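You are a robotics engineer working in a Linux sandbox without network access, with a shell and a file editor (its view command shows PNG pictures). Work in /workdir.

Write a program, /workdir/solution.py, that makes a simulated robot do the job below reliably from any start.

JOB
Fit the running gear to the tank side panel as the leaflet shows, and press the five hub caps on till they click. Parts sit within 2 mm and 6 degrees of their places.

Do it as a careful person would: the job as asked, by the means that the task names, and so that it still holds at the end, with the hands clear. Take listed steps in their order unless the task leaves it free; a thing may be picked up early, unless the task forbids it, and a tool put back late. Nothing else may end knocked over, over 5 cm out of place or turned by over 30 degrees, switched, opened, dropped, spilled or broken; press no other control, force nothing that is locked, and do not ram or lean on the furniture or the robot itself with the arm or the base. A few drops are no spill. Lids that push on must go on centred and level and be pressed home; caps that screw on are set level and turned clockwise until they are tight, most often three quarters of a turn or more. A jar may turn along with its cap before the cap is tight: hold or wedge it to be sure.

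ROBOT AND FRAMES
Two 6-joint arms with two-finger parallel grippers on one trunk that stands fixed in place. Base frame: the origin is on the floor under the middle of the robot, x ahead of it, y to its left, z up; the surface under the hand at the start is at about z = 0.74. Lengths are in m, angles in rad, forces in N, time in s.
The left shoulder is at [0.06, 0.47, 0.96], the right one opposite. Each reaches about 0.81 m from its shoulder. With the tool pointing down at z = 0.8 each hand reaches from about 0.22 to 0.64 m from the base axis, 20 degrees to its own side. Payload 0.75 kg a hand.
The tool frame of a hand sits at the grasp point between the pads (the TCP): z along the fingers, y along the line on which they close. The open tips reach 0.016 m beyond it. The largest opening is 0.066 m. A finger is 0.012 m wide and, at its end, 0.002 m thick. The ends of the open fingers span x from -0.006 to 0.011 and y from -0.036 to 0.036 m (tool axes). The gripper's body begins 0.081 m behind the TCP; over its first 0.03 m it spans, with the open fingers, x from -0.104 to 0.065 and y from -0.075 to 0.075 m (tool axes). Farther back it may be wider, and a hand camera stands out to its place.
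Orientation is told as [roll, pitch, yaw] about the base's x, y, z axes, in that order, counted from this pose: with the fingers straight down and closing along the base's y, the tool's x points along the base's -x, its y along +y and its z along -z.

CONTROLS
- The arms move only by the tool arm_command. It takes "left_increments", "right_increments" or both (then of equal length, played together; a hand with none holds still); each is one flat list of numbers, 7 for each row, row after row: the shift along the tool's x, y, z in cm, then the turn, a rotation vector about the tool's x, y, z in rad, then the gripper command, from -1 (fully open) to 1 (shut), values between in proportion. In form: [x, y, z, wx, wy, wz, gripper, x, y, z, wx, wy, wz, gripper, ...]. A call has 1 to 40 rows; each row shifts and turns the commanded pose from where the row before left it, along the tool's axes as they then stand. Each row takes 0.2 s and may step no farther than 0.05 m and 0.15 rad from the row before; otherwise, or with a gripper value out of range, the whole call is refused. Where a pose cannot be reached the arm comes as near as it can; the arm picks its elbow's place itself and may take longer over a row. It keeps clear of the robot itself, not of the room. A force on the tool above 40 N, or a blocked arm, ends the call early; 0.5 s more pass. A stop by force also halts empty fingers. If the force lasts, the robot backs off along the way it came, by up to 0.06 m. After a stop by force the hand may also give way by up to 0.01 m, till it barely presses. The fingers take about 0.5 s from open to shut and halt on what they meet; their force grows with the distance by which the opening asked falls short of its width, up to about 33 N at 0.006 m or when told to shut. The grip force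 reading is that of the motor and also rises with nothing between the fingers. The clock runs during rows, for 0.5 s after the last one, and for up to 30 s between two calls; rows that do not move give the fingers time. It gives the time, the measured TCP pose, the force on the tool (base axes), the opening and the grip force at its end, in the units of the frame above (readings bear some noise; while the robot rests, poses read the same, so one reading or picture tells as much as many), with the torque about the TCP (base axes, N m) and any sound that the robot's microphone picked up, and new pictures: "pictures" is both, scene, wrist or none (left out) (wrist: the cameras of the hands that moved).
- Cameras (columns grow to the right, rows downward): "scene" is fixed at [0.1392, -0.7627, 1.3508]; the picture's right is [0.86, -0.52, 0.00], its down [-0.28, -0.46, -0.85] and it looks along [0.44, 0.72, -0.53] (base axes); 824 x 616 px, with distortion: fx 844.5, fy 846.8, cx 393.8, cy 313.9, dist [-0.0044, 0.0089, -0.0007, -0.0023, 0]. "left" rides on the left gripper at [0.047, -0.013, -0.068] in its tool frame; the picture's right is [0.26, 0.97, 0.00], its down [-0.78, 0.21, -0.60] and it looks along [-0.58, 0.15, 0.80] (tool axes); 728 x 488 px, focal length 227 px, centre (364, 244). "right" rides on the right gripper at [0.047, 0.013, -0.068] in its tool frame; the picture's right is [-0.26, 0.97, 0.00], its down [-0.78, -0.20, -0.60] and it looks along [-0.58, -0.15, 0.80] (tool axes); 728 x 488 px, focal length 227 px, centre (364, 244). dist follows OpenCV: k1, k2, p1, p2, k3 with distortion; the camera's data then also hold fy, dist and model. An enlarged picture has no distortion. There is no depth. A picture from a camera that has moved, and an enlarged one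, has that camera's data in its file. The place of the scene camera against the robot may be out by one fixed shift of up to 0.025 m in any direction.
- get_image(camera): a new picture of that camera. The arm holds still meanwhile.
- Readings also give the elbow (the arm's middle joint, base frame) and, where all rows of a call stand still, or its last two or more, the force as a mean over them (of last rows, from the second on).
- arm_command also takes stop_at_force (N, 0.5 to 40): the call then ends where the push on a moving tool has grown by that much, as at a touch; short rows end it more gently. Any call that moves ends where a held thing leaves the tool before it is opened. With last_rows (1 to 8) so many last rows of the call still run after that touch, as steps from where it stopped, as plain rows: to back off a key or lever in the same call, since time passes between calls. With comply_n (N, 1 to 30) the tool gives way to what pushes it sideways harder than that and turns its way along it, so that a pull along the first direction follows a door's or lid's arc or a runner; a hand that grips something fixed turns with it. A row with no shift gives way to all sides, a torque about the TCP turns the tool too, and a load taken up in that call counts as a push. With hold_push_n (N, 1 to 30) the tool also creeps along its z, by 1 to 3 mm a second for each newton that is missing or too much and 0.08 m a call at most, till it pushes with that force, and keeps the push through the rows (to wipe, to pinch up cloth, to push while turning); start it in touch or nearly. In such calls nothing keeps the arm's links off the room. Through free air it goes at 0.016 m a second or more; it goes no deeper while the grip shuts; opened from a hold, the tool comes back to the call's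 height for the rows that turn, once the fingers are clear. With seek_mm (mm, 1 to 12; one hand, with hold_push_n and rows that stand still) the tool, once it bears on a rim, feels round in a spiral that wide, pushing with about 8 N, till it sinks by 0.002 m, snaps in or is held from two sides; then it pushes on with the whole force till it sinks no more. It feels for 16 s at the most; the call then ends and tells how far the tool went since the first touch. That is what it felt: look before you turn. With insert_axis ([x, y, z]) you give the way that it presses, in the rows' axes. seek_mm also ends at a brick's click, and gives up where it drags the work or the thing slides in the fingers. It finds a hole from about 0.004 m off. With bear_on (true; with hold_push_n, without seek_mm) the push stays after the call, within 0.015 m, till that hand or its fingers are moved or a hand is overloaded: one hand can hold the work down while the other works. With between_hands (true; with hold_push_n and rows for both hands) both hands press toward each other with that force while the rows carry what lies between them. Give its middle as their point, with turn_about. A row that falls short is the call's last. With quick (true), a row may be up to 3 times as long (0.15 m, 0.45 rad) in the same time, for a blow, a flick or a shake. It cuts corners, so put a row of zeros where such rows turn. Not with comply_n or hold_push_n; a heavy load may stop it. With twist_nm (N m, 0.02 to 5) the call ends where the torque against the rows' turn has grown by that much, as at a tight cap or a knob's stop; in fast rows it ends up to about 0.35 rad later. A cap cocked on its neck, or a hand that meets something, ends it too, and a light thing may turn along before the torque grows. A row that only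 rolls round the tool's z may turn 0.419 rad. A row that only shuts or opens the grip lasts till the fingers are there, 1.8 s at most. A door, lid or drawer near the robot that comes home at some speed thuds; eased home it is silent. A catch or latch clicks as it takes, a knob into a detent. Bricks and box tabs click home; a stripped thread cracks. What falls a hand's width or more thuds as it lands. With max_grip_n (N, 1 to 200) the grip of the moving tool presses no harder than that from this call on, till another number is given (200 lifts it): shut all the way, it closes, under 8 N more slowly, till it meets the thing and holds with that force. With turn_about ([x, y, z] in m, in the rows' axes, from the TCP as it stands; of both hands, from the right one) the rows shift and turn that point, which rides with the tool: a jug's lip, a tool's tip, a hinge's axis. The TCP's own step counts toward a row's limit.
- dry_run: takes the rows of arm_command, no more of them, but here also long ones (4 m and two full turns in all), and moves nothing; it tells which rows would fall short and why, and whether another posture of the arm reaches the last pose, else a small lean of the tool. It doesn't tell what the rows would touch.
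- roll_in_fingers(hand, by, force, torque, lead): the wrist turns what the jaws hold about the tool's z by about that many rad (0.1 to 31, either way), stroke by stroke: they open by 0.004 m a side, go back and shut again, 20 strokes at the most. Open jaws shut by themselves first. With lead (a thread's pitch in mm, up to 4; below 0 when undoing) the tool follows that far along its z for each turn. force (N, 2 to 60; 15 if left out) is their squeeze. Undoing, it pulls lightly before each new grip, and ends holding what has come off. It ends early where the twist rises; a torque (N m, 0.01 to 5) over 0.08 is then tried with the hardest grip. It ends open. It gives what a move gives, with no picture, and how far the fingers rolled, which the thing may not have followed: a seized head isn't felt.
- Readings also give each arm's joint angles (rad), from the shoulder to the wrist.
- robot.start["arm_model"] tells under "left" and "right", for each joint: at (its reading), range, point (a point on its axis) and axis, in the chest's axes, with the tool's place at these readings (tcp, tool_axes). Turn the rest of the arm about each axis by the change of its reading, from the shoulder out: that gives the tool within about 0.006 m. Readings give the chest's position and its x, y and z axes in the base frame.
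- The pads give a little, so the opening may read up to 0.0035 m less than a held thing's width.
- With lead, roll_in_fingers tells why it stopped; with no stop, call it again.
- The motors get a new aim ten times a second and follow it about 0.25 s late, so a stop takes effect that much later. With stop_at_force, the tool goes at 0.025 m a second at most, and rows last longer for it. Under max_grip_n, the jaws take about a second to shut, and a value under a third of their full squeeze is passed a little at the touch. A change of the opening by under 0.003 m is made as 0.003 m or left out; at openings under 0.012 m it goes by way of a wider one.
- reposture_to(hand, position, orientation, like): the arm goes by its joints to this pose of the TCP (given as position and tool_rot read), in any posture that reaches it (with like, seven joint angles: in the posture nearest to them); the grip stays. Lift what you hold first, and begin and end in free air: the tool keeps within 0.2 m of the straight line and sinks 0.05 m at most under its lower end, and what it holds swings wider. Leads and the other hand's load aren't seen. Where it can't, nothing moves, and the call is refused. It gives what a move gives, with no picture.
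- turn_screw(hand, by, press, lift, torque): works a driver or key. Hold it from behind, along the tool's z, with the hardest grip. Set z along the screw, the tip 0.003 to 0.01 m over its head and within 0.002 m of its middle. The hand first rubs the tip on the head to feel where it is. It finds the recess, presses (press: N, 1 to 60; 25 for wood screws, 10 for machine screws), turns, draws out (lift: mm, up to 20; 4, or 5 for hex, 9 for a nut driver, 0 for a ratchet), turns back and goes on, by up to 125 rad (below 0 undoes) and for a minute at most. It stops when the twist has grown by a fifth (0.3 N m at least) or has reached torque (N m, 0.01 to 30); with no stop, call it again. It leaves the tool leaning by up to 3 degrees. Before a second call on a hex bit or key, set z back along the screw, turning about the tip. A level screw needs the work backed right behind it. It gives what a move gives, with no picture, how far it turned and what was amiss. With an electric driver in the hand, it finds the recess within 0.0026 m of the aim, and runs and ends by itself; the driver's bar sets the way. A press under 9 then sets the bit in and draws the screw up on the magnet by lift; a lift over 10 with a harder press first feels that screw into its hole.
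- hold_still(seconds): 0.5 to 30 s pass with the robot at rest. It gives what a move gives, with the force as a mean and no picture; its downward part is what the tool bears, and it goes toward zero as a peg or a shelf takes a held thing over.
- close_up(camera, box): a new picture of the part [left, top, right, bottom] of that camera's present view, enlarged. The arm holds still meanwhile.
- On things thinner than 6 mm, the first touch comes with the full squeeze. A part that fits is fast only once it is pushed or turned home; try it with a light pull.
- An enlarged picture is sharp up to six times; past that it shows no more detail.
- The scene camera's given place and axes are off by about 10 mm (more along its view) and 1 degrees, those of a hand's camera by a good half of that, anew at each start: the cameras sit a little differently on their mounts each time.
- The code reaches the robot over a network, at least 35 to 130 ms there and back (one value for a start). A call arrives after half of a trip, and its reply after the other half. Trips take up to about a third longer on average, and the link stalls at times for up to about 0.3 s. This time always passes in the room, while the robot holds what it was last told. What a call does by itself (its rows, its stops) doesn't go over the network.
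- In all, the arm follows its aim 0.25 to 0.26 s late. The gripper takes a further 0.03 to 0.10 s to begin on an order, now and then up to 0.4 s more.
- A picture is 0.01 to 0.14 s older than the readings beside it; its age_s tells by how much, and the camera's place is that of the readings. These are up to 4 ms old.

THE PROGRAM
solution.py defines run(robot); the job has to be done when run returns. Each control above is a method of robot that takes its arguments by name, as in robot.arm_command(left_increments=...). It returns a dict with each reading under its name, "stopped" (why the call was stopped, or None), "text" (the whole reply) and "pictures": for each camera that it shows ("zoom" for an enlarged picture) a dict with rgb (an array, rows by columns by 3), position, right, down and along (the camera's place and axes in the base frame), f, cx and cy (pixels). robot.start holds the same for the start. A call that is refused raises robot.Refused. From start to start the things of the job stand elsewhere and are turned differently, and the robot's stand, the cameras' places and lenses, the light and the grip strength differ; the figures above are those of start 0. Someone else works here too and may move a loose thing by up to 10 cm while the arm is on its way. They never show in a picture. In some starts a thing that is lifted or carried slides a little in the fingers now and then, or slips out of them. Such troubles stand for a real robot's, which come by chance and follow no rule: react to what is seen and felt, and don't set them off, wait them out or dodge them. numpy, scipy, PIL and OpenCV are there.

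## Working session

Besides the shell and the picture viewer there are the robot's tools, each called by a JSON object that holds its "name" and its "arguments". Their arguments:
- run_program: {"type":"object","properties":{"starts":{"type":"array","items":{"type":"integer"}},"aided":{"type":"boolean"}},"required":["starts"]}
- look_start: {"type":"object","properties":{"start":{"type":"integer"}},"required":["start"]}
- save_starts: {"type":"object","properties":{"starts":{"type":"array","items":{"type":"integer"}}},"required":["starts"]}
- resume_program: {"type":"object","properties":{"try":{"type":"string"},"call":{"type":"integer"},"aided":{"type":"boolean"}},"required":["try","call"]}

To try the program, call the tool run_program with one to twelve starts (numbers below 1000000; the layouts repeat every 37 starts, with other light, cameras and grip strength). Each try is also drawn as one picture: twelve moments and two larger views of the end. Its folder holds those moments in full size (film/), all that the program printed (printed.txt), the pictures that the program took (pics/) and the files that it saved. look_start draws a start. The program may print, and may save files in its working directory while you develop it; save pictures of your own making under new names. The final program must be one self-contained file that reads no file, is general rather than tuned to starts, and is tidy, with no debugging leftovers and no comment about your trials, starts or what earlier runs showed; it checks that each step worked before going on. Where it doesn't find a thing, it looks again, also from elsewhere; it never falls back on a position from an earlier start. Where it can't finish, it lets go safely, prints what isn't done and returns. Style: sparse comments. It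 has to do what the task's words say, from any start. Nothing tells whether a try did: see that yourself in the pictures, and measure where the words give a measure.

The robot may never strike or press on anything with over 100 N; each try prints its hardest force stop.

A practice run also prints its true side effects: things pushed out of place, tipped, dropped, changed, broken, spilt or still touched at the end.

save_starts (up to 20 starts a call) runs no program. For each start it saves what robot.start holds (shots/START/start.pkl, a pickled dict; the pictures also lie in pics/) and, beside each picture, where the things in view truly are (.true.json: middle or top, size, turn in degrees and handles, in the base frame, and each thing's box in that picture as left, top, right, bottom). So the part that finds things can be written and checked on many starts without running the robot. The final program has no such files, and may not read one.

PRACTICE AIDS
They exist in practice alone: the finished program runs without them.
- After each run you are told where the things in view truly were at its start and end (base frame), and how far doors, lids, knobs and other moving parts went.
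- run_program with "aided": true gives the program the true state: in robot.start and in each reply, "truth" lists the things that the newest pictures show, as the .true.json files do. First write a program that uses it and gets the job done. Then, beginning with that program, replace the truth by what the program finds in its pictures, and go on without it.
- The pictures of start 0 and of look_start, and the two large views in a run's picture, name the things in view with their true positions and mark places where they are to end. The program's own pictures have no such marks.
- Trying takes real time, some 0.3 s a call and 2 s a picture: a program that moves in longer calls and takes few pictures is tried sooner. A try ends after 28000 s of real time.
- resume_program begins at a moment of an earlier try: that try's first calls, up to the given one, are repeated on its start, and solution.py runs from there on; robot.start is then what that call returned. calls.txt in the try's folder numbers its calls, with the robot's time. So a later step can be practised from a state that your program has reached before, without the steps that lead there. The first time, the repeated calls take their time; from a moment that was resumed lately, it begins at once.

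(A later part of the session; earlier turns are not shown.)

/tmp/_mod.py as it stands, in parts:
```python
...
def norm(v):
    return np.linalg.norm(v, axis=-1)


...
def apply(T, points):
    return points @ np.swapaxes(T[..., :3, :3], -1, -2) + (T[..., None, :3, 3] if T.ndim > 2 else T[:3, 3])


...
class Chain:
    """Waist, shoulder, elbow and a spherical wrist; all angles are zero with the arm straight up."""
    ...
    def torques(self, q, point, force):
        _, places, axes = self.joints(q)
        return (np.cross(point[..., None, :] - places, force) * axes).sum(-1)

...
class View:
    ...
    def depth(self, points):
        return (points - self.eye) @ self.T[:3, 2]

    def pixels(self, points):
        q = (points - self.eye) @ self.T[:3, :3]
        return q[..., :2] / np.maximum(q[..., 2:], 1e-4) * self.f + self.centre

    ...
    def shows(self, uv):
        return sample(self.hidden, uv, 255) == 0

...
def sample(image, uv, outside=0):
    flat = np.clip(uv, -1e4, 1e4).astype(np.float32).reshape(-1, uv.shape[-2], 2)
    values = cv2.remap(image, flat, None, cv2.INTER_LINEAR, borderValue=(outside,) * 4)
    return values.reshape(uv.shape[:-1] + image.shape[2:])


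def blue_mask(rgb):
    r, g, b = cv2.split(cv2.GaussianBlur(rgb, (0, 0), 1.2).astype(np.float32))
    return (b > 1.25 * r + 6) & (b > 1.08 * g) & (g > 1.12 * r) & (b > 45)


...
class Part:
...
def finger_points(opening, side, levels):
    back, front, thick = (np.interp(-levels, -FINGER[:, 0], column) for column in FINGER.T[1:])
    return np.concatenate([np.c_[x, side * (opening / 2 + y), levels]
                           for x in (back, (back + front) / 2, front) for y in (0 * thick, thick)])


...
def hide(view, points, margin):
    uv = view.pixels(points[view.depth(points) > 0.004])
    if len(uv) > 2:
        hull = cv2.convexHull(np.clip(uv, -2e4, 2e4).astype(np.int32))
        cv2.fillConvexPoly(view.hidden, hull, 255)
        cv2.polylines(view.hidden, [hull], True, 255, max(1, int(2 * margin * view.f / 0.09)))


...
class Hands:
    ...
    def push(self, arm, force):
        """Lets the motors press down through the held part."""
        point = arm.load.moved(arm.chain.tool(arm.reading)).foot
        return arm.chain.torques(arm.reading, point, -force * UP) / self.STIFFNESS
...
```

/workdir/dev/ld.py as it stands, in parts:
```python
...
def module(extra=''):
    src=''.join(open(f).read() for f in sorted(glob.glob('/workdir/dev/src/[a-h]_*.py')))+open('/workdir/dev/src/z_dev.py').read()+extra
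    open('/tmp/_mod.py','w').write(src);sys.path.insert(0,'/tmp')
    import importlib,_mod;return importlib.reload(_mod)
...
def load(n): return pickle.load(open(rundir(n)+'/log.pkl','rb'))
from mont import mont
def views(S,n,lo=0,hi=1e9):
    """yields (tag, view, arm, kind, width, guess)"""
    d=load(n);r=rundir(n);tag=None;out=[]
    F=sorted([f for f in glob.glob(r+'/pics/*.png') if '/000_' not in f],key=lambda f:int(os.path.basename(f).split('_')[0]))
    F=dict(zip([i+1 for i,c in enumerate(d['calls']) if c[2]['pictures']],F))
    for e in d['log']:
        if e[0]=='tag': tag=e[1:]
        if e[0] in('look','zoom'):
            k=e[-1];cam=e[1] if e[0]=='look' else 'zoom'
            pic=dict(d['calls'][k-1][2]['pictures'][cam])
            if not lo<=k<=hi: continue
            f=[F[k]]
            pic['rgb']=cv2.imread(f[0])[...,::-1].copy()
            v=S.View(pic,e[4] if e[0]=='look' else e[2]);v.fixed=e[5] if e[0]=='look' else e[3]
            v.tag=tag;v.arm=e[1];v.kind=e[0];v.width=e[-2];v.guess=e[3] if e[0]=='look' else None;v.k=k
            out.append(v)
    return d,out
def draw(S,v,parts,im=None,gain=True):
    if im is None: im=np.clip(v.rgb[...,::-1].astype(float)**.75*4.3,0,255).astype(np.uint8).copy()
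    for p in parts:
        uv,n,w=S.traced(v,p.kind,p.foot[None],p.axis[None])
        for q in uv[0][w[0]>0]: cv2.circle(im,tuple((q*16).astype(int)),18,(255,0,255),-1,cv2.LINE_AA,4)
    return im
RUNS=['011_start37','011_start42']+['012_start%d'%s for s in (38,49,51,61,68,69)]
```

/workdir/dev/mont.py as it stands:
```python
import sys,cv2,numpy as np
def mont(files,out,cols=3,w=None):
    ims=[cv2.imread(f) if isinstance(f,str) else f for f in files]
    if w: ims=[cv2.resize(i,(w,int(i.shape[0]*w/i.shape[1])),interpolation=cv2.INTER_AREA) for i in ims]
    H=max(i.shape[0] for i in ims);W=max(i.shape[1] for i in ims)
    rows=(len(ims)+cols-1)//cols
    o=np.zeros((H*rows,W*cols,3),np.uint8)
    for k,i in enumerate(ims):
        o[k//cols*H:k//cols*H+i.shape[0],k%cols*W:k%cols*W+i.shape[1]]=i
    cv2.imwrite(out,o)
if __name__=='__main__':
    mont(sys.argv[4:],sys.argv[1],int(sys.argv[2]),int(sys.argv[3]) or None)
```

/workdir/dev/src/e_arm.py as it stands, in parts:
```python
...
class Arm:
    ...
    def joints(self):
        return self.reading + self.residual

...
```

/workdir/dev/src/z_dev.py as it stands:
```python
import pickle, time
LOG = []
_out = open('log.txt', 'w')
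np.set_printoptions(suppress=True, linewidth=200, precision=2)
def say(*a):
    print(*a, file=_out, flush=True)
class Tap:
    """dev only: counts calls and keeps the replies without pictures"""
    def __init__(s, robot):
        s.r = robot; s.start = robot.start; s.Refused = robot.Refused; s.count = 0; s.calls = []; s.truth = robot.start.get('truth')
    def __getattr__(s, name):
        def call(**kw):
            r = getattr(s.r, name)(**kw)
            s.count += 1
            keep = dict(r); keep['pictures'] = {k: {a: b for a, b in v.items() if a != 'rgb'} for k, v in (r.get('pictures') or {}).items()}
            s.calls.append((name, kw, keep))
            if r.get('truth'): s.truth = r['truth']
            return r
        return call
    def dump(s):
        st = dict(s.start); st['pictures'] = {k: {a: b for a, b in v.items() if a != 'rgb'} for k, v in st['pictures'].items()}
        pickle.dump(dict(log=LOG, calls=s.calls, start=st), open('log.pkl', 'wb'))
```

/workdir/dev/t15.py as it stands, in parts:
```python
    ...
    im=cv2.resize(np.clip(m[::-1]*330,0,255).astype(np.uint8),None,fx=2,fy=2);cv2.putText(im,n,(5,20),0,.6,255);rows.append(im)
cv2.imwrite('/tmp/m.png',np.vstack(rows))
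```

```bash
cd /workdir/runs/013_start13; cat printed.txt | head; wc log.txt; head -42 log.txt | cut -c1-150; grep -v '^  load\|^  over\|^  seen' log.txt | tail -n +12 | cut -c1-170
```

```text
  312  4250 22907 log.txt
pick final drive cover [ 42. 269.   5.] [0. 0. 1.] left cost 1.9 pitch 7.016709298534876e-15 [-0.31  0.83  1.47 -0.08  0.86  0.04] # 32
  seen [0.1  1.06 0.66] share 0.89 True tool off [-1.19  2.88 56.17]
  seen [ 0.11 -0.02  0.44] share 0.84 True tool off [ 1.42  0.67 20.69]
  seen [0.02 0.02 0.4 ] share 0.80 True tool off [-0.65  1.27  7.5 ]
  grip [-0.56  1.18 -0.07 -0.21  4.49  2.43]
  load [ 1.9  -0.11 12.61] [0.31 0.1 ] share 0.75 True w 32.2 at [ 43.1  269.33  57.38] tilt 0.2 # 48
mount final drive cover 0 cost 1.2 0.005 [-0.47  1.03  1.05 -0.07  1.07 -0.03]
  load [ 1.88 -0.19 12.75] [-0.14 -0.24] share 0.72 True w 32.2 at [ 80.36 168.14  55.  ] tilt 0.4 # 51
  over [-0.24 -0.56 21.  ]
  load [ 1.88 -0.19 12.79] [-0.51 -0.49] share 0.73 True w 32.2 at [ 81.08 167.78  45.34] tilt 0.8 # 54
  over [ 0.48 -0.92 11.34]
  load [ 1.9  -0.18 12.79] [-0.58 -0.56] share 0.78 True w 32.2 at [ 80.56 168.81  37.97] tilt 0.3 # 57
  over [-0.04  0.11  3.97]
  load [ 1.94 -0.18 12.75] [-0.64 -0.28] share 0.75 True w 32.2 at [ 80.41 168.53   9.98] tilt 0.5 # 60
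  down [-0.19 -0.17  5.98] [2.8, -1.9, 1.9] []
  SEATED [-0.58  0.23  0.11] tilt 1.1 0.84
pick drive wheel [-10.  83.  10.] [0. 0. 1.] left cost 0.4 pitch 7.016709298534876e-15 [-0.71  0.97  1.19 -0.08  1.   -0.01] # 64
  seen [-0.11  0.54  0.24] share 0.93 True tool off [-0.91 -0.06 55.06]
  seen [ 0.02 -0.02  0.35] share 0.92 True tool off [-1.17  0.5  20.16]
  seen [-0.01  0.04  0.29] share 0.87 True tool off [-1.82  1.21  6.1 ]
  grip [-0.35  0.61 -1.44  3.54 -0.26 -2.92]
  load [ 2.5  -0.22  7.73] [-0.13  0.17] share 0.86 True w 38.8 at [-9.73 81.82 58.64] tilt 0.2 # 79
mount drive wheel 0 cost 0.1 0 [-0.47  1.02  1.04 -0.07  1.11 -0.02]
  load [ 2.51 -0.2   7.74] [-0.1   0.09] share 0.84 True w 38.8 at [ 81.71 168.95  55.23] tilt 0.2 # 82
  over [ 1.11  0.25 21.23]
  load [ 2.51 -0.21  7.73] [-0.12  0.11] share 0.83 True w 38.8 at [ 81.75 168.9   44.5 ] tilt 0.3 # 85
  over [ 1.15  0.2  10.5 ]
  load [ 2.51 -0.21  7.73] [-0.1   0.12] share 0.82 True w 38.8 at [ 81.73 168.9   39.86] tilt 0.3 # 88
  over [1.13 0.2  5.86]
  load [ 2.51 -0.21  7.74] [-0.12  0.12] share 0.82 True w 38.8 at [ 80.39 168.31  36.26] tilt 0.2 # 91
  over [-0.21 -0.39  2.26]
  load [ 2.52 -0.21  7.72] [-0.1   0.08] share 0.82 True w 38.8 at [ 81.14 169.02  15.08] tilt 0.1 # 94
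  down [0.54 0.32 1.08] [2.2, -0.8, 3.5] []
  SEATED [0.29 0.31 0.24] tilt 0.2 0.89
pick idler wheel [  18. -438.    2.] [0. 0. 1.] right cost 0.9 pitch 9.000000000000007 [ 0.24  0.7   1.8  -0.08  0.51  0.05] # 98
  seen [-0.7  -1.11  0.82] share 0.82 True tool off [-2.25 -0.47 52.97]
  seen [0.06 0.02 0.67] share 0.77 True tool off [ 0.83  0.29 20.11]
  seen [ 0.04 -0.03  0.49] share 0.78 True tool off [ 0.2  -0.12  8.54]
  grip [-0.59 -0.27 -1.09  2.99  5.4  -2.64]
  load [ 2.02 -0.27  8.07] [8.95 0.28] share 0.76 True w 29.6 at [  18.77 -439.54   57.58] tilt 0.3 # 114
mount idler wheel 6 cost 0.1 0 [ 0.68  1.13  0.86 -0.07  1.03  0.02]
  load [ 2.01 -0.23  8.25] [8.97 0.28] share 0.81 True w 29.6 at [  79.15 -167.86   51.48] tilt 0.2 # 117
  grip [-0.59 -0.27 -1.09  2.99  5.4  -2.64]
mount idler wheel 6 cost 0.1 0 [ 0.68  1.13  0.86 -0.07  1.03  0.02]
  down [-0.37 -0.03  0.5 ] [0.2, -0.1, 3.0] []
  SEATED [-0.3   0.01  0.46] tilt 0.1 0.86
pick rubber-tyred wheel [-23. 390.  11.] [0. 0. 1.] left cost 0.8 pitch 7.016709298534876e-15 [-0.05  0.63  1.87 -0.08  0.67 -0.05] # 145
  grip [-0.47 -0.07 -0.29  1.83  5.43  0.86]
mount rubber-tyred wheel 1 cost 0.5 0 [-0.59  1.05  1.   -0.07  1.12  0.76]
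  down [0.68 0.27 0.16] [0.7, -0.8, 5.9] []
  SEATED [0.65 0.29 0.31] tilt 0.3 0.86
pick rubber-tyred wheel [ 126. -313.   11.] [0. 0. 1.] right cost 1.3 pitch 13.500000000000007 [ 0.42  0.98  1.19 -0.09  0.76  0.06] # 177
  grip [ 0.15 -0.23  0.25 -1.13 -3.65  3.45]
mount rubber-tyred wheel 5 cost 0.6 0 [ 0.74  1.16  0.8   0.07  1.   -0.57]
  down [ 0.1  -0.23  0.52] [1.7, 1.1, 3.7] []
  SEATED [ 0.08 -0.27  0.21] tilt 0.2 0.86
pick steel-rimmed wheel [142. 221.  11.] [0. 0. 1.] left cost 1.4 pitch 13.500000000000007 [-0.34  1.01  1.13 -0.07  0.79  0.01] # 212
  grip [ 0.21  0.19  0.54 -2.19 -0.03  0.8 ]
mount steel-rimmed wheel 2 cost 0.7 0 [-0.61  1.03  1.04 -0.27  0.91  0.84]
  down [0.38 0.35 5.85] [-0.3, 0.6, 6.2] []
  SEATED [0.17 0.08 0.2 ] tilt 0.4 0.81
pick steel-rimmed wheel [-67. 222.  11.] [0. 0. 1.] left cost 2.4 pitch 9.000000000000007 [-0.54  0.59  1.96 -0.06  0.45 -0.02] # 250
  grip [0.07 0.73 0.64 0.41 1.69 0.55]
mount steel-rimmed wheel 3 cost 1.7 0 [-0.72  1.19  0.72 -0.11  1.1   0.25]
  down [0.15 0.49 0.18] [-1.7, 2.1, 3.8] []
  SEATED [0.15 0.46 0.04] tilt 0.5 0.86
pick steel-rimmed wheel [  17. -251.   11.] [0. 0. 1.] right cost 2.5 pitch 27.000000000000007 [ 0.46  0.82  1.6   0.68  0.59 -1.56] # 281
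  grip [-0.15 -0.81 -0.22 -2.67  2.35 -4.48]
mount steel-rimmed wheel 4 cost 0.9 0 [ 0.76  1.19  0.8   0.28  0.8  -0.76]
  down [-0.66 -0.39  0.22] [-9.6, -8.9, 4.7] []
  SEATED [-0.58 -0.45  0.36] tilt 0.3 0.76
pick hub cap [22.  6.  6.] [0. 0. 1.] left cost 3.5 pitch -4.499999999999993 [-0.8   1.18  0.78 -0.01  1.15  2.32] # 328
SETBACK the part is no longer there
pick hub cap [22.05  6.47  6.  ] [0. 0. 1.] left cost 3.6 pitch 9.000000000000007 [-0.81  1.15  0.84  0.06  1.07 -0.87] # 339
  grip [-0.45 -0.   -0.63  0.3   1.11  1.91]
mount hub cap 2 cost 2.3 0 [-0.66  1.02  0.98 -0.07  1.01 -0.01]
  down [-2.76  1.    4.39] [1.0, -1.8, 5.2] []
  press 5 [-3.51  1.21  5.51] [-1.2, 1.1, 10.9] {'stopped': None}
  press 10 [-2.6   0.74  2.76] [5.1, -5.3, 14.7] {'stopped': None, 'heard': 'snap'}
  press 15 [-1.94  0.61  2.16] [8.7, -8.4, 20.2] {'stopped': None}
  press 20 [-2.14  0.67  2.35] [5.7, -6.5, 22.9] {'stopped': None}
  press 25 [-2.24  0.97  2.2 ] [2.3, -3.6, 27.3] {'stopped': None}
  press 30 [-2.41  0.78  2.13] [9.3, -9.6, 33.9] {'stopped': None}
  SEATED [-0.45  0.3   0.36] tilt 0.4 0.74
pick hub cap [-116.   68.    6.] [0. 0. 1.] left cost 3.9 pitch 9.000000000000007 [-0.91  0.74  1.67 -0.06  0.6  -0.04] # 389
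  grip [-0.06 -0.06 -0.68 -0.29  0.1   0.68]
mount hub cap 3 cost 2.3 0 [-0.73  1.15  0.71 -0.07  1.13  0.  ]
  down [0.6  0.25 0.77] [-10.4, 9.3, 2.6] []
  press 5 [0.81 0.12 0.67] [-4.8, 3.6, 8.5] {'stopped': None}
  press 10 [0.99 0.03 0.44] [-6.4, 4.6, 12.9] {'stopped': None}
  press 15 [ 1.4  -0.25 -0.39] [6.4, -7.1, 18.4] {'stopped': None, 'heard': 'snap'}
  press 20 [ 1.86 -0.29 -1.07] [-2.1, 0.8, 21.8] {'stopped': None}
  press 25 [ 1.97 -0.38 -1.41] [-2.5, 0.5, 25.5] {'stopped': None}
  press 30 [ 2.1  -0.37 -1.75] [8.4, -8.7, 32.6] {'stopped': None}
  SEATED [0.13 0.24 0.13] tilt 0.4 0.86
pick hub cap [-137.  -97.    6.] [0. 0. 1.] left cost 5.4 pitch 22.500000000000007 [-1.12  0.97  1.25 -0.    0.55 -0.13] # 467
  grip [-0.19 -0.23  0.68 -4.1   0.74  3.54]
mount hub cap 4 cost 2.1 0 [-0.81  1.18  0.71 -0.05  0.9  -0.03]
  down [ 1.29 -1.51  4.72] [0.8, -1.3, 8.2] []
  press 5 [-2.3   2.44  2.78] [4.9, -6.4, 10.4] {'stopped': None}
  press 10 [-2.27  1.62  1.99] [4.2, -5.6, 12.8] {'stopped': None, 'heard': 'snap'}
  press 15 [-2.2   1.43  1.68] [4.6, -5.0, 16.4] {'stopped': None}
  press 20 [-3.3   1.65  2.19] [11.2, -12.7, 21.9] {'stopped': None}
  press 25 [-4.86  2.31  2.82] [-0.7, 0.4, 23.9] {'stopped': None}
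  press 30 [-5.02  3.49  4.05] [12.3, -15.2, 29.2] {'stopped': None}
  SEATED [0.2  0.16 0.54] tilt 0.5 0.92
pick hub cap [ -93. -299.    6.] [0. 0. 1.] right cost 4.2 pitch 4.500000000000007 [ 0.68  0.62  1.9  -0.06  0.56 -0.04] # 520
  grip [-1.21 -0.76 -0.66 -1.57  2.39 -0.83]
mount hub cap 5 cost 3.3 0 [ 0.77  1.27  0.49 -0.06  1.34 -0.04]
  down [-300.91 -293.08  -25.56] [5.3, 5.0, -5.8] []
  press 5 [-300.07 -292.91  -24.89] [4.7, 3.5, -5.6] {'stopped': None}
  press 10 [-297.75 -293.12  -24.12] [2.8, 2.6, -6.9] {'stopped': None}
  press 15 [-296.36 -292.44  -24.49] [4.5, 4.6, -6.2] {'stopped': None}
  press 20 [-293.59 -292.47  -24.06] [3.5, 2.2, -4.3] {'stopped': None}
  press 25 [-291.38 -292.69  -23.58] [3.3, 4.1, -5.4] {'stopped': None}
  press 30 [-290.83 -293.22  -23.47] [1.3, 1.8, -7.0] {'stopped': None}
  SEATED [ 0.  0. -0.] tilt 0.0 0.00
STOPPED right stopped in row 2 (right hand): the arm was blocked (hand on the robot's body); the commanded pose is now the measured one
```

View /workdir/runs/013_start13/film.png

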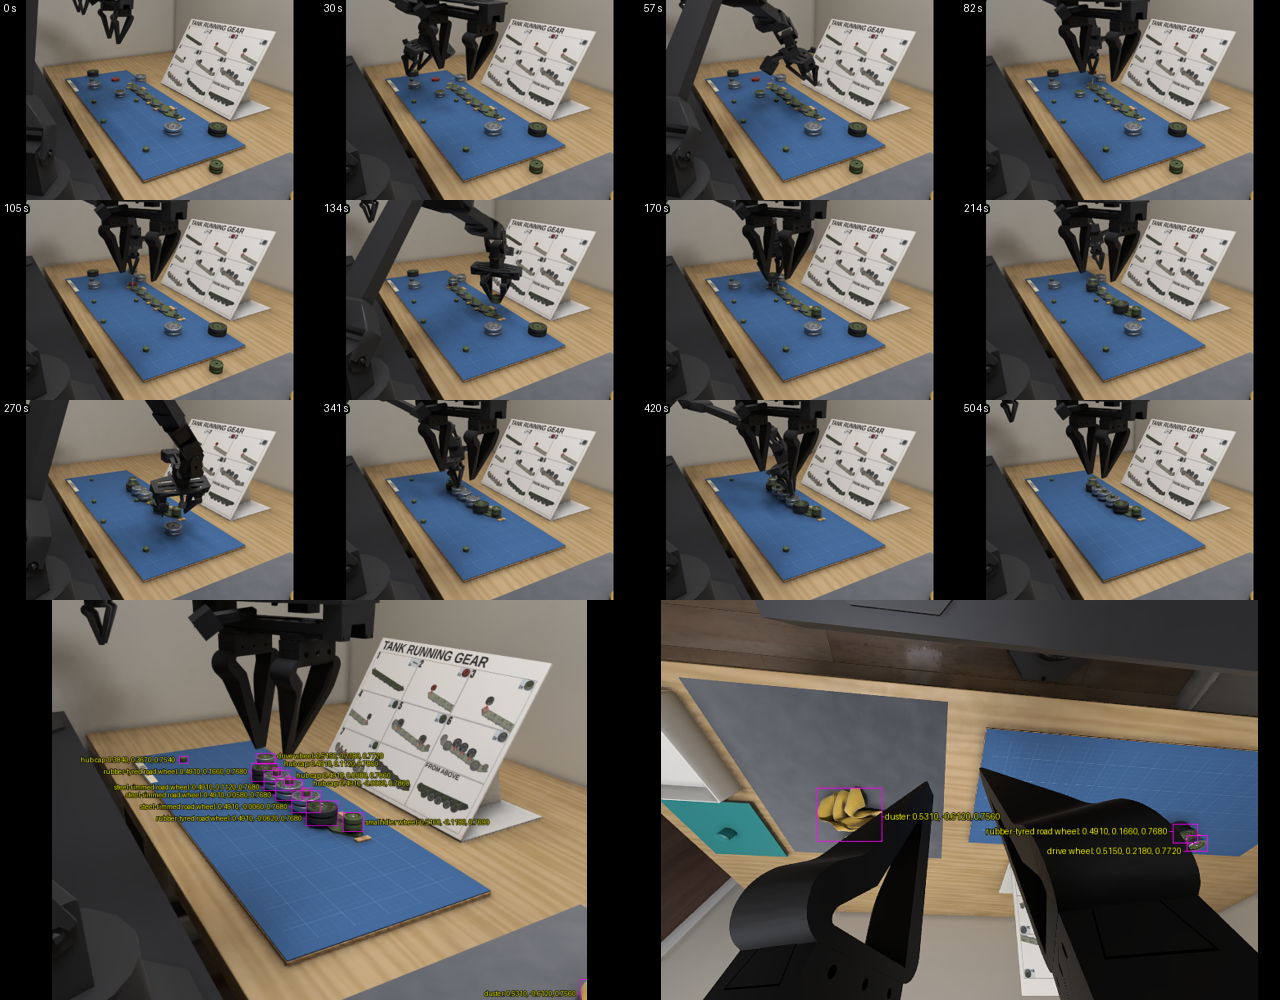

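```bash
cd /workdir/runs/013_start13; awk '/^pick hub cap \[22\. /,/down/' log.txt | cut -c1-150 | head -30; echo ...; awk '/^pick hub cap \[ -93/,/down/' log.txt | cut -c1-150; cd /workdir/dev; cat > sh.py <<'E'
# sh.py run k1 k2 ... : montage of the pictures of those calls with the logged fits
from ld import *
S=module()
n=sys.argv[1];ks=[int(a) for a in sys.argv[2:]];ims=[]
KN={k.name:k for k in(S.COVER,S.DRIVE,S.IDLER,S.RUBBER,S.STEEL,S.CAP,S.AXLE,S.DRIVE_PIN,S.IDLER_PIN)}
d=load(n)
for k in ks:
    V=views(S,n,k,k,d)[1]
    if not V: print('no picture',k);continue
    P=[S.Part(KN[e[2]],e[3],e[4]) for e in d['log'] if e[0]=='load' and e[-1]==k]
    im=draw(S,V[0],P);cv2.putText(im,str(k),(8,28),0,.9,(0,255,255),2);ims.append(im)
mont(ims,'/tmp/m.png',min(len(ims),4 if len(ims)>6 else 3 if len(ims)!=4 else 2),480 if len(ims)>6 else 600)
E
sed -i 's/def views(S,n,lo=0,hi=1e9):/def views(S,n,lo=0,hi=1e9,d=None):/; s/    d=load(n);r=rundir(n)/    d=d or load(n);r=rundir(n)/' ld.py
```

```text
pick hub cap [22.  6.  6.] [0. 0. 1.] left cost 3.5 pitch -4.499999999999993 [-0.8   1.18  0.78 -0.01  1.15  2.32] # 328
  seen [-0.09  0.93 -0.23] share 0.63 True tool off [-0.8   0.86 53.66]
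  seen [ 0.14 -0.46 -0.72] share 0.46 True tool off [ 0.09 -0.39 21.17]
  seen [ 0.29 -0.   -0.11] share 0.35 True tool off [-0.3   0.04  8.53]
SETBACK the part is no longer there
pick hub cap [22.05  6.47  6.  ] [0. 0. 1.] left cost 3.6 pitch 9.000000000000007 [-0.81  1.15  0.84  0.06  1.07 -0.87] # 339
  seen [ 0.01 -0.14  0.23] share 0.93 True tool off [-0.35 -0.31 54.45]
  seen [0.09 0.03 0.09] share 0.79 True tool off [-1.05  0.28 19.18]
  seen [-0.07 -0.02  0.14] share 0.65 True tool off [-1.61  0.57  5.68]
  grip [-0.45 -0.   -0.63  0.3   1.11  1.91]
  load [ 2.51  0.4  11.94] [ 8.4  -0.22] share 0.81 True w 15.0 at [24.16  6.55 58.9 ] tilt 1.1 # 354
mount hub cap 2 cost 2.3 0 [-0.66  1.02  0.98 -0.07  1.01 -0.01]
  load [ 2.44  0.46 12.16] [ 8.4  -0.47] share 0.80 True w 15.0 at [57.72 62.03 60.11] tilt 0.4 # 357
  over [ 1.32 -0.27 23.11]
  load [ 2.39  0.47 12.26] [ 8.41 -0.5 ] share 0.75 True w 15.0 at [57.14 62.22 47.88] tilt 0.1 # 360
  over [ 0.74 -0.08 10.88]
  load [ 2.41  0.46 12.22] [ 8.46 -0.46] share 0.70 True w 15.0 at [56.66 62.54 42.46] tilt 0.1 # 363
  over [0.26 0.24 5.46]
  load [ 4.76 -0.56  8.25] [12.25  1.26] share 0.52 True w 15.0 at [53.64 63.3  35.39] tilt 4.3 # 366
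  down [-2.76  1.    4.39] [1.0, -1.8, 5.2] []
...
pick hub cap [ -93. -299.    6.] [0. 0. 1.] right cost 4.2 pitch 4.500000000000007 [ 0.68  0.62  1.9  -0.06  0.56 -0.04] # 520
  seen [-0.53 -0.4  -0.1 ] share 0.96 True tool off [-1.93  0.08 56.17]
  seen [-0.02  0.03  0.02] share 0.93 True tool off [ 1.32  1.98 21.27]
  seen [ 0.03  0.04 -0.03] share 0.93 True tool off [0.01 0.47 8.64]
  grip [-1.21 -0.76 -0.66 -1.57  2.39 -0.83]
  load [ 1.11 -0.1  12.06] [3.81 0.5 ] share 0.67 True w 14.8 at [ -93.21 -299.19   56.71] tilt 0.8 # 536
mount hub cap 5 cost 3.3 0 [ 0.77  1.27  0.49 -0.06  1.34 -0.04]
  load [ 1.07 -0.09 12.09] [3.86 0.28] share 0.73 True w 14.8 at [  57.06 -113.78   56.6 ] tilt 0.3 # 539
  over [ 0.66 -1.58 19.6 ]
  load [ 1.23  0.05 13.54] [10.64 -1.07] share 0.49 True w 14.8 at [  55.69 -113.93   43.65] tilt 7.2 # 542
  over [-0.71 -1.73  6.65]
  load [ 2.59  0.33 16.58] [-4.59  9.24] share 0.27 True w 14.8 at [  57.67 -112.8    38.98] tilt 18.0 # 545
  over [ 1.27 -0.6   1.98]
  load [ 1.02 -0.25 16.09] [-25.15  12.13] share 0.63 True w 14.8 at [  49.11 -119.72   33.34] tilt 21.2 # 548
  over [-7.29 -7.52 -3.66]
  load [ 0.89 -0.27 16.51] [-25.63  12.2 ] share 0.72 True w 14.8 at [  -7.36 -163.8    35.89] tilt 3.2 # 551
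  over [-63.76 -51.6   -1.11]
  load [ 0.79 -0.32 16.69] [-25.83  12.3 ] share 0.75 True w 14.8 at [ -11.96 -170.08   45.18] tilt 2.1 # 554
  over [-68.36 -57.88   8.18]
  load [ 0.69 -0.33 16.86] [-25.86  12.26] share 0.72 True w 14.8 at [ -23.18 -178.96   26.52] tilt 0.8 # 557
  over [-79.58 -66.76 -10.48]
  load [ 0.57 -0.36 17.01] [-25.83  12.26] share 0.72 True w 14.8 at [ -33.33 -188.2    27.08] tilt 0.9 # 560
  over [-89.73 -76.    -9.92]
  load [ 0.5  -0.39 17.14] [-25.84  12.27] share 0.71 True w 14.8 at [ -54.94 -208.4    28.18] tilt 1.3 # 563
  over [-111.34  -96.2    -8.82]
  load [ 0.41 -0.44 17.3 ] [-25.91  12.32] share 0.75 True w 14.8 at [ -97.95 -254.09   43.36] tilt 4.2 # 566
  over [-154.35 -141.89    6.36]
  load [-0.38 -0.79 18.96] [-26.53  13.07] share 0.63 True w 14.8 at [-205.48 -363.82   10.22] tilt 8.3 # 569
  over [-261.88 -251.62  -26.78]
  load [-0.47 -0.86 19.22] [-27.25  13.32] share 0.55 True w 14.8 at [-244.51 -405.22    6.91] tilt 10.7 # 572
  over [-300.91 -293.02  -30.09]
  load [-0.94 -0.97 20.11] [-26.69  13.2 ] share 0.62 True w 14.8 at [-244.51 -405.28    5.44] tilt 10.7 # 576
  down [-300.91 -293.08  -25.56] [5.3, 5.0, -5.8] []
```

```bash
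cd /workdir/dev; python sh.py 013_start13 334 337 354 363 366 536 539 542 545 548 551 557
```

```text
(no output)
```

View /tmp/m.png

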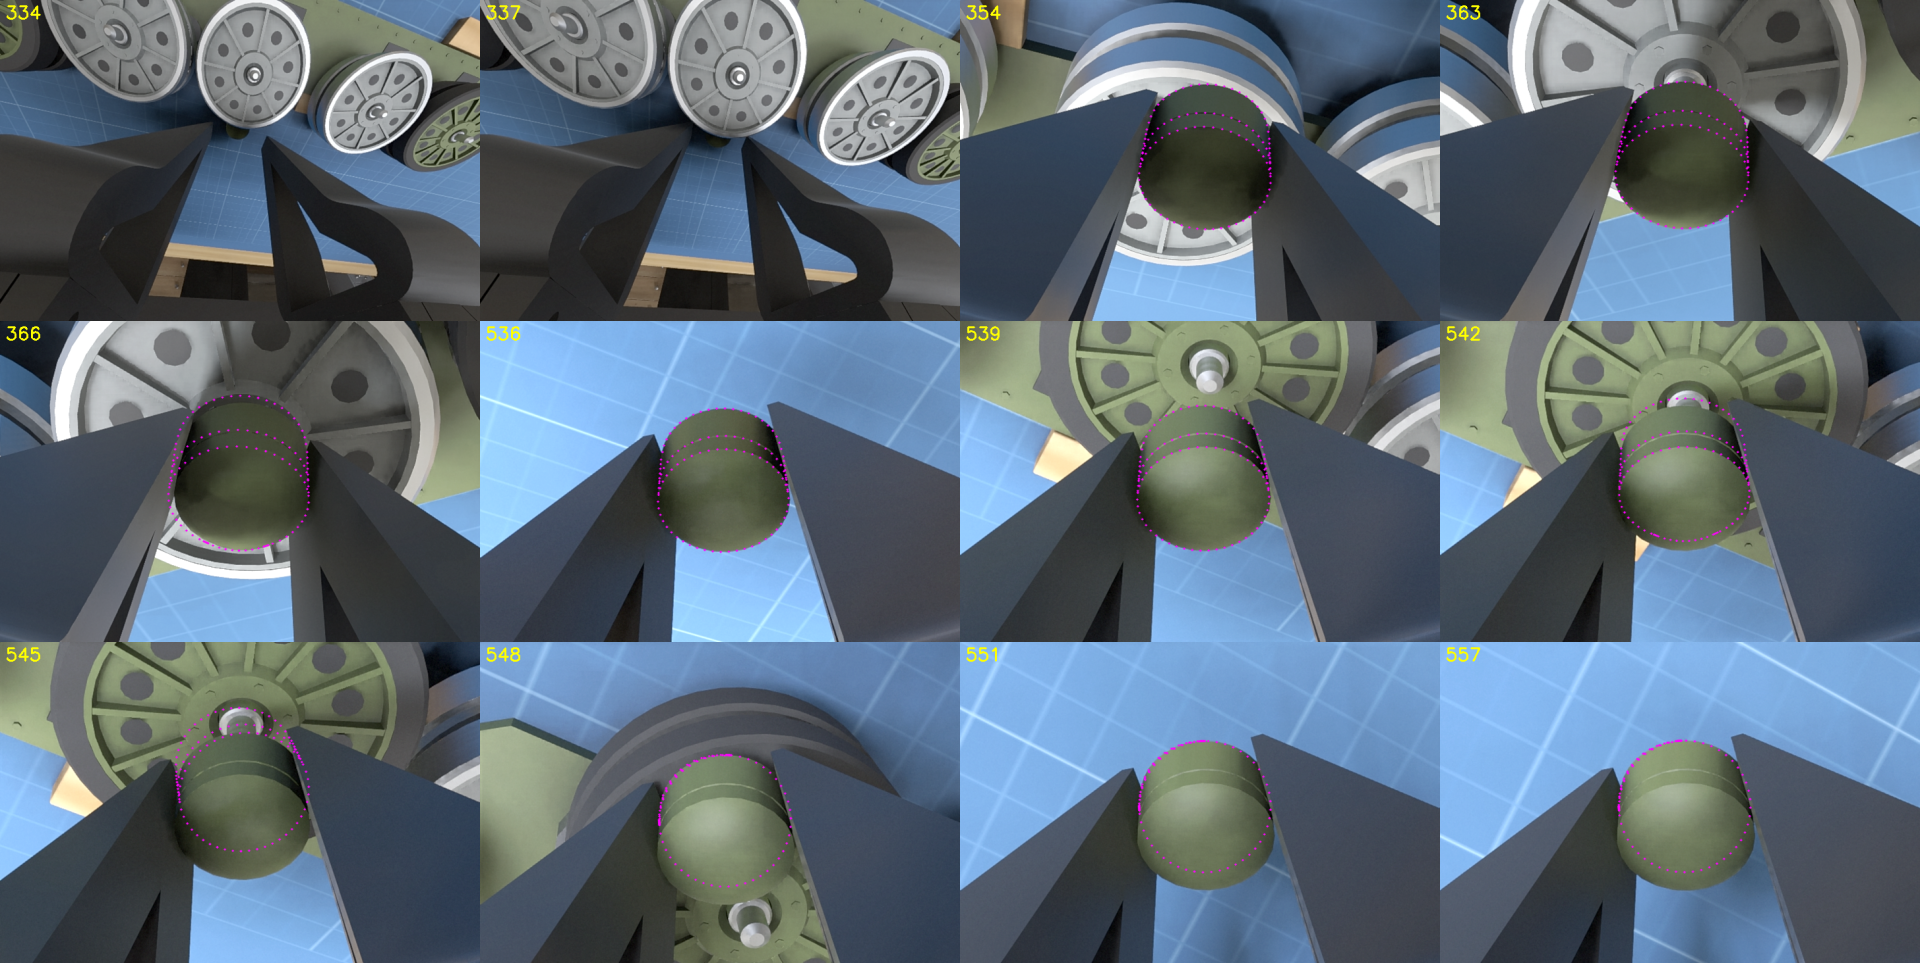

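```bash
cd /workdir/dev; python - <<'E'
from ld import *
S=module();d=load('013_start13')
for k in (546,549,552):
    c=d['calls'][k-1];print(k,c[0],{a:b for a,b in c[2].items() if not a.startswith(('left','right','chest','text','pictures','truth'))},[l for l in c[2]['text'].split('\n') if not l.startswith(('left','right','chest','time'))])
print(set(a for c in d['calls'] for a in c[2]), set(c[2].get('heard') for c in d['calls']))
M=[e for e in d['log'] if e[0]=='move']
E=np.array([np.abs(e[5]-e[3]) for e in M]);print(np.round(np.percentile(E[:-16],[50,90,100],axis=0)*1e3))
for e in M[-16:-9]: print(e[3],e[5])
P=[e for e in d['log'] if e[0]=='press'][:18];st=d['start'];ch=S.Chain(st['arm_model']['left'],np.array(st['chest position']))
X=[];Y=[]
for e in P:
    q=e[4];T,pl,ax=ch.joints(q);Y.append(ch.torques(q,T[:3,3],np.array(e[5]))+ax@np.array(e[6]));X.append(e[3]-q)
X=np.array(X);Y=np.array(Y)
print([np.polyfit(X[:,j],Y[:,j],1) for j in range(6)]);print(np.round(np.array([e[4] for e in P[:6]])*1e3))
E
```

```text
546 arm_command {'stopped': None, 'time_s': 463.6} []
549 arm_command {'stopped': None, 'time_s': 466.1} []
552 arm_command {'stopped': None, 'time_s': 468.3} []
{'4.73 times; it has an f, cx and cy of its own', '4.95 times; it has an f, cx and cy of its own', 'pictures', '4.48 times; it has an f, cx and cy of its own', '2.47 times; it has an f, cx and cy of its own', 'heard', 'left_joint angles', '2.44 times; it has an f, cx and cy of its own', '6.02 times; it has an f, cx and cy of its own', "right joints allow a turn about the tool's z of", '3.43 times; it has an f, cx and cy of its own', '5.97 times; it has an f, cx and cy of its own', '5.03 times; it has an f, cx and cy of its own', '3.66 times; it has an f, cx and cy of its own', '3.48 times; it has an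 f, cx and cy of its own', 'stops so far', 'right_position', '4.99 times; it has an f, cx and cy of its own', '4.67 times; it has an f, cx and cy of its own', '2.61 times; it has an f, cx and cy of its own', '5.30 times; it has an f, cx and cy of its own', '3.56 times; it has an f, cx and cy of its own', '2.74 times; it has an f, cx and cy of its own', '2.58 times; it has an f, cx and cy of its own', '3.94 times; it has an f, cx and cy of its own', '3.77 times; it has an f, cx and cy of its own', 'right_elbow', '2.36 times; it has an f, cx and cy of its own', "left joints allow a turn about the tool's z of", 'right_joint angles', '3.40 times; it has an f, cx and cy of its own', '2.54 times; it has an f, cx and cy of its own', 'left_wrist_torque', '5.43 times; it has an f, cx and cy of its own', 'left_contact_force', 'left_mean force', '3.25 times; it has an f, cx and cy of its own', 'left_tool_rot', '4.55 times; it has an f, cx and cy of its own', 'stopped in row 2 (right hand)', '3.23 times; it has an f, cx and cy of its own', '4.52 times; it has an f, cx and cy of its own', 'right_wrist_torque', '4.65 times; it has an f, cx and cy of its own', 'taken', '3.78 times; it has an f, cx and cy of its own', '3.81 times; it has an f, cx and cy of its own', '3.39 times; it has an f, cx and cy of its own', 'right_finger_force', '2.88 times; it has an f, cx and cy of its own', '2.82 times; it has an f, cx and cy of its own', '4.64 times; it has an f, cx and cy of its own', 'chest axes', 'left_finger_force', '5.02 times; it has an f, cx and cy of its own', 'stopped', '4.69 times; it has an f, cx and cy of its own', '5.35 times; it has an f, cx and cy of its own', 'time_s', '2.80 times; it has an f, cx and cy of its own', 'right_width', '2.46 times; it has an f, cx and cy of its own',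 'right_contact_force', '4.04 times; it has an f, cx and cy of its own', 'truth', '4.61 times; it has an f, cx and cy of its own', '3.34 times; it has an f, cx and cy of its own', '5.73 times; it has an f, cx and cy of its own', '3.13 times; it has an f, cx and cy of its own', '4.49 times; it has an f, cx and cy of its own', 'right_mean force', '5.42 times; it has an f, cx and cy of its own', '4.60 times; it has an f, cx and cy of its own', '5.36 times; it has an f, cx and cy of its own', 'left_width', '5.64 times; it has an f, cx and cy of its own', '5.78 times; it has an f, cx and cy of its own', '4.44 times; it has an f, cx and cy of its own', 'left_position', '3.64 times; it has an f, cx and cy of its own', '5.81 times; it has an f, cx and cy of its own', '3.03 times; it has an f, cx and cy of its own', '2.43 times; it has an f, cx and cy of its own', '2.85 times; it has an f, cx and cy of its own', '3.10 times; it has an f, cx and cy of its own', 'right_tool_rot', '4.36 times; it has an f, cx and cy of its own', 'left_elbow', '4.32 times; it has an f, cx and cy of its own', '4.76 times; it has an f, cx and cy of its own', '2.94 times; it has an f, cx and cy of its own', 'chest position', '5.60 times; it has an f, cx and cy of its own', '5.95 times; it has an f, cx and cy of its own', 'right hand out of reach, approached as far as the arm can', '4.78 times; it has an f, cx and cy of its own', '5.61 times; it has an f, cx and cy of its own', '5.55 times; it has an f, cx and cy of its own', '2.83 times; it has an f, cx and cy of its own', '2.37 times; it has an f, cx and cy of its own', '2.73 times; it has an f, cx and cy of its own', '2.79 times; it has an f, cx and cy of its own', '3.49 times; it has an f, cx and cy of its own', '4.93 times; it has an f, cx and cy of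 its own', '5.52 times; it has an f, cx and cy of its own', 'text'} {None, 'snap', 'thud'}
[[ 2.  8.  6.  2.  3.  3.]
 [ 4. 38. 15.  6.  8.  8.]
 [ 6. 45. 27. 14. 15. 16.]]
[ 0.78  1.25  0.47 -0.06  1.38 -0.04] [ 0.77  1.25  0.49 -0.06  1.37 -0.04]
[ 0.78  1.08  0.75 -0.08  1.11 -0.03] [ 0.78  1.12  0.75 -0.08  1.11 -0.03]
[ 0.72  1.49 -0.01  0.09  1.75 -0.06] [ 0.72  1.44  0.16  0.08  1.66 -0.07]
[ 0.71  1.57 -0.08  0.13  2.12 -0.04] [ 0.72  1.42  0.22  0.11  1.92 -0.06]
[ 0.71  1.59 -0.2   0.14  2.22 -0.02] [ 0.71  1.37  0.31  0.12  1.92 -0.06]
[ 0.71  1.71 -0.36  0.16  2.3  -0.01] [ 0.71  1.35  0.41  0.12  1.87 -0.07]
[ 0.71  1.8  -0.56  0.16  2.41  0.01] [ 0.71  1.26  0.6   0.11  1.78 -0.09]
[array([-37.37,  -0.29]), array([-259.77,   -5.42]), array([-309.4 ,   -1.94]), array([-36.19,  -0.14]), array([-128.63,   -0.53]), array([-0.72,  0.06])]
[[-661. 1016.  983.  -75. 1010.   -8.]
 [-663. 1018.  987.  -73. 1006.   -8.]
 [-665. 1016.  990.  -66. 1001.   -8.]
 [-665. 1016.  990.  -63. 1001.   -8.]
 [-668. 1016.  990.  -56. 1003.   -8.]
 [-668. 1016.  992.  -54. 1003.   -8.]]
```

```bash
cd /workdir/dev
cat > t18.py <<'E'
from ld import *
S=module()
K={'final':S.COVER,'drive':S.DRIVE,'small':S.IDLER,'rubber-tyred':S.RUBBER,'steel-rimmed':S.STEEL,'hub':S.CAP}
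Z={'final':[('red',6,14)],'drive':[('dgreen',6,14),('drim',17.5,19)],'small':[('igreen',6,14)],'rubber-tyred':[('rgreen',6,19),('tyre',22.5,25)],'steel-rimmed':[('steel',6,23)],'hub':[('cap',0,6)]}
D={};st=pickle.load(open('/workdir/shots/0/start.pkl','rb'))
for R in RUNS:
    d,V=views(S,R);_,T0,b=[e for e in d['log'] if e[0]=='truth'][0]
    M={e[1]:e[3] for e in d['log'] if e[0]=='cal'}
    for v in V:
        if v.kind!='look' or v.tag[0] not in('survey','lookout','hover') or not v.fixed:continue
        tool=v.T@np.linalg.inv(M[v.arm])
        for s in(1,-1):S.hide(v,S.apply(tool,S.finger_points(v.width,s,np.linspace(-.081,.016,20))),.004)
        L=np.log(v.smooth+4);ref=np.median(L[S.blue_mask(v.rgb)],0)
        def add(n,p):
            uv=v.pixels(p)[None];ok=v.shows(uv)[0]&(v.depth(p)>.05)&(S.norm(p-v.eye)<.38)
            c=(S.sample(L,uv)[0]-ref)[ok]
            D.setdefault(n,[]).append(np.c_[c[:,0]-c[:,1],c[:,2]-c[:,1],c[:,1]])
        D.setdefault('ref',[]).append([[ref[0]-ref[1],ref[2]-ref[1],ref[1]]])
        rg=np.random.rand(200,2)
        add('mat',np.c_[rg*[.12,.7]+[-.11,-.35],np.zeros(200)]);add('wood',np.c_[rg*[.3,.05]+[-.15,.405],np.zeros(200)-.008])
        add('greymat',np.c_[rg*[.1,.03]+[-.15,-.51],np.zeros(200)-.008]);add('panel',np.c_[rg*[.01,.3]+[.086,-.15],np.zeros(200)+.004])
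        add('label',np.c_[rg*[.004,.1]+[-.144,.27],np.zeros(200)]);add('leaflet',np.c_[rg*[.02,.2]+[.25,-.1],np.zeros(200)-.008])
        for t in T0:
            n=t['name'].split()[0]
            if n not in K or t['tilt']>3:continue
            p=np.array(t['centre'])-b-[0,0,.748-K[n].height/2+(.002 if n=='hub' else 0)]
            for nm,r0,r1 in Z[n]:
                r=(r0+rg[:,0]*(r1-r0))/1e3;a=rg[:,1]*6.283;add(nm,p+np.c_[r*np.cos(a),r*np.sin(a),0*a])
im=np.zeros((800,1600,3),np.uint8);cols={'mat':(255,120,0),'wood':(60,150,220),'greymat':(120,120,120),'panel':(0,120,0),'label':(180,255,255),'leaflet':(255,255,255),'red':(0,0,255),'dgreen':(0,255,120),'drim':(255,0,255),'igreen':(0,200,0),'rgreen':(120,255,0),'tyre':(90,40,90),'steel':(255,255,0),'cap':(0,255,0)}
for n,c in D.items():
    c=np.concatenate(c);print('%8s'%n,len(c),*[np.percentile(c[:,i],[3,25,50,75,97]) for i in range(3)])
    if n in cols:
        for x in c[np.random.randint(len(c),size=1200)]:
            cv2.circle(im,(int(100+x[0]*400),int(80-x[1]*500)),1,cols[n],-1);cv2.circle(im,(int(1300+x[2]*250),int(80-x[1]*500)),1,cols[n],-1)
cv2.imwrite('/tmp/m.png',im)
E
python t18.py
```

```text
     ref 170 [-0.4  -0.39 -0.37 -0.36 -0.34] [0.25 0.28 0.3  0.31 0.34] [4.42 4.55 4.63 4.71 4.91]
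     mat 9775 [-0.03 -0.01  0.    0.02  0.37] [-0.35 -0.01 -0.    0.01  0.02] [-0.44 -0.09  0.    0.07  0.23]
    wood 5263 [0.32 0.55 0.56 0.57 0.59] [-0.72 -0.69 -0.67 -0.65 -0.29] [-0.32  0.11  0.22  0.3   0.43]
 greymat 4759 [0.35 0.36 0.37 0.37 0.39] [-0.32 -0.3  -0.29 -0.28 -0.26] [-0.37 -0.09 -0.03  0.03  0.17]
   panel 6888 [0.24 0.3  0.31 0.33 0.39] [-0.75 -0.7  -0.65 -0.57 -0.35] [-0.45  0.01  0.1   0.19  0.33]
   label 6170 [0.4  0.42 0.43 0.44 0.46] [-0.53 -0.5  -0.49 -0.47 -0.43] [-0.36  0.24  0.6   0.7   0.82]
 leaflet 4578 [0.35 0.4  0.41 0.42 0.44] [-0.56 -0.4  -0.39 -0.38 -0.35] [-0.49  0.44  0.69  0.75  0.93]
   steel 19977 [0.35 0.37 0.37 0.38 0.4 ] [-0.37 -0.35 -0.35 -0.34 -0.32] [-0.34  0.09  0.23  0.33  0.52]
  rgreen 12436 [0.29 0.3  0.31 0.32 0.35] [-0.78 -0.71 -0.67 -0.62 -0.49] [-0.55 -0.23 -0.09  0.03  0.18]
    tyre 12209 [0.21 0.35 0.38 0.4  0.48] [-0.6  -0.45 -0.37 -0.33 -0.15] [-0.86 -0.57 -0.47 -0.37 -0.17]
     red 7569 [1.05 1.13 1.16 1.2  1.25] [-0.56 -0.53 -0.5  -0.48 -0.44] [-0.61 -0.45 -0.38 -0.32 -0.22]
  igreen 8229 [0.28 0.3  0.31 0.32 0.34] [-0.77 -0.69 -0.65 -0.62 -0.5 ] [-0.4  -0.11  0.    0.09  0.22]
     cap 34147 [0.26 0.3  0.31 0.31 0.33] [-0.76 -0.71 -0.67 -0.64 -0.54] [-0.26 -0.01  0.08  0.16  0.27]
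  dgreen 9316 [0.29 0.3  0.31 0.32 0.35] [-0.77 -0.71 -0.67 -0.62 -0.49] [-0.57 -0.19 -0.05  0.08  0.24]
    drim 9348 [0.31 0.35 0.37 0.38 0.4 ] [-0.42 -0.36 -0.33 -0.3  -0.24] [-0.02  0.25  0.5   0.66  0.82]
```

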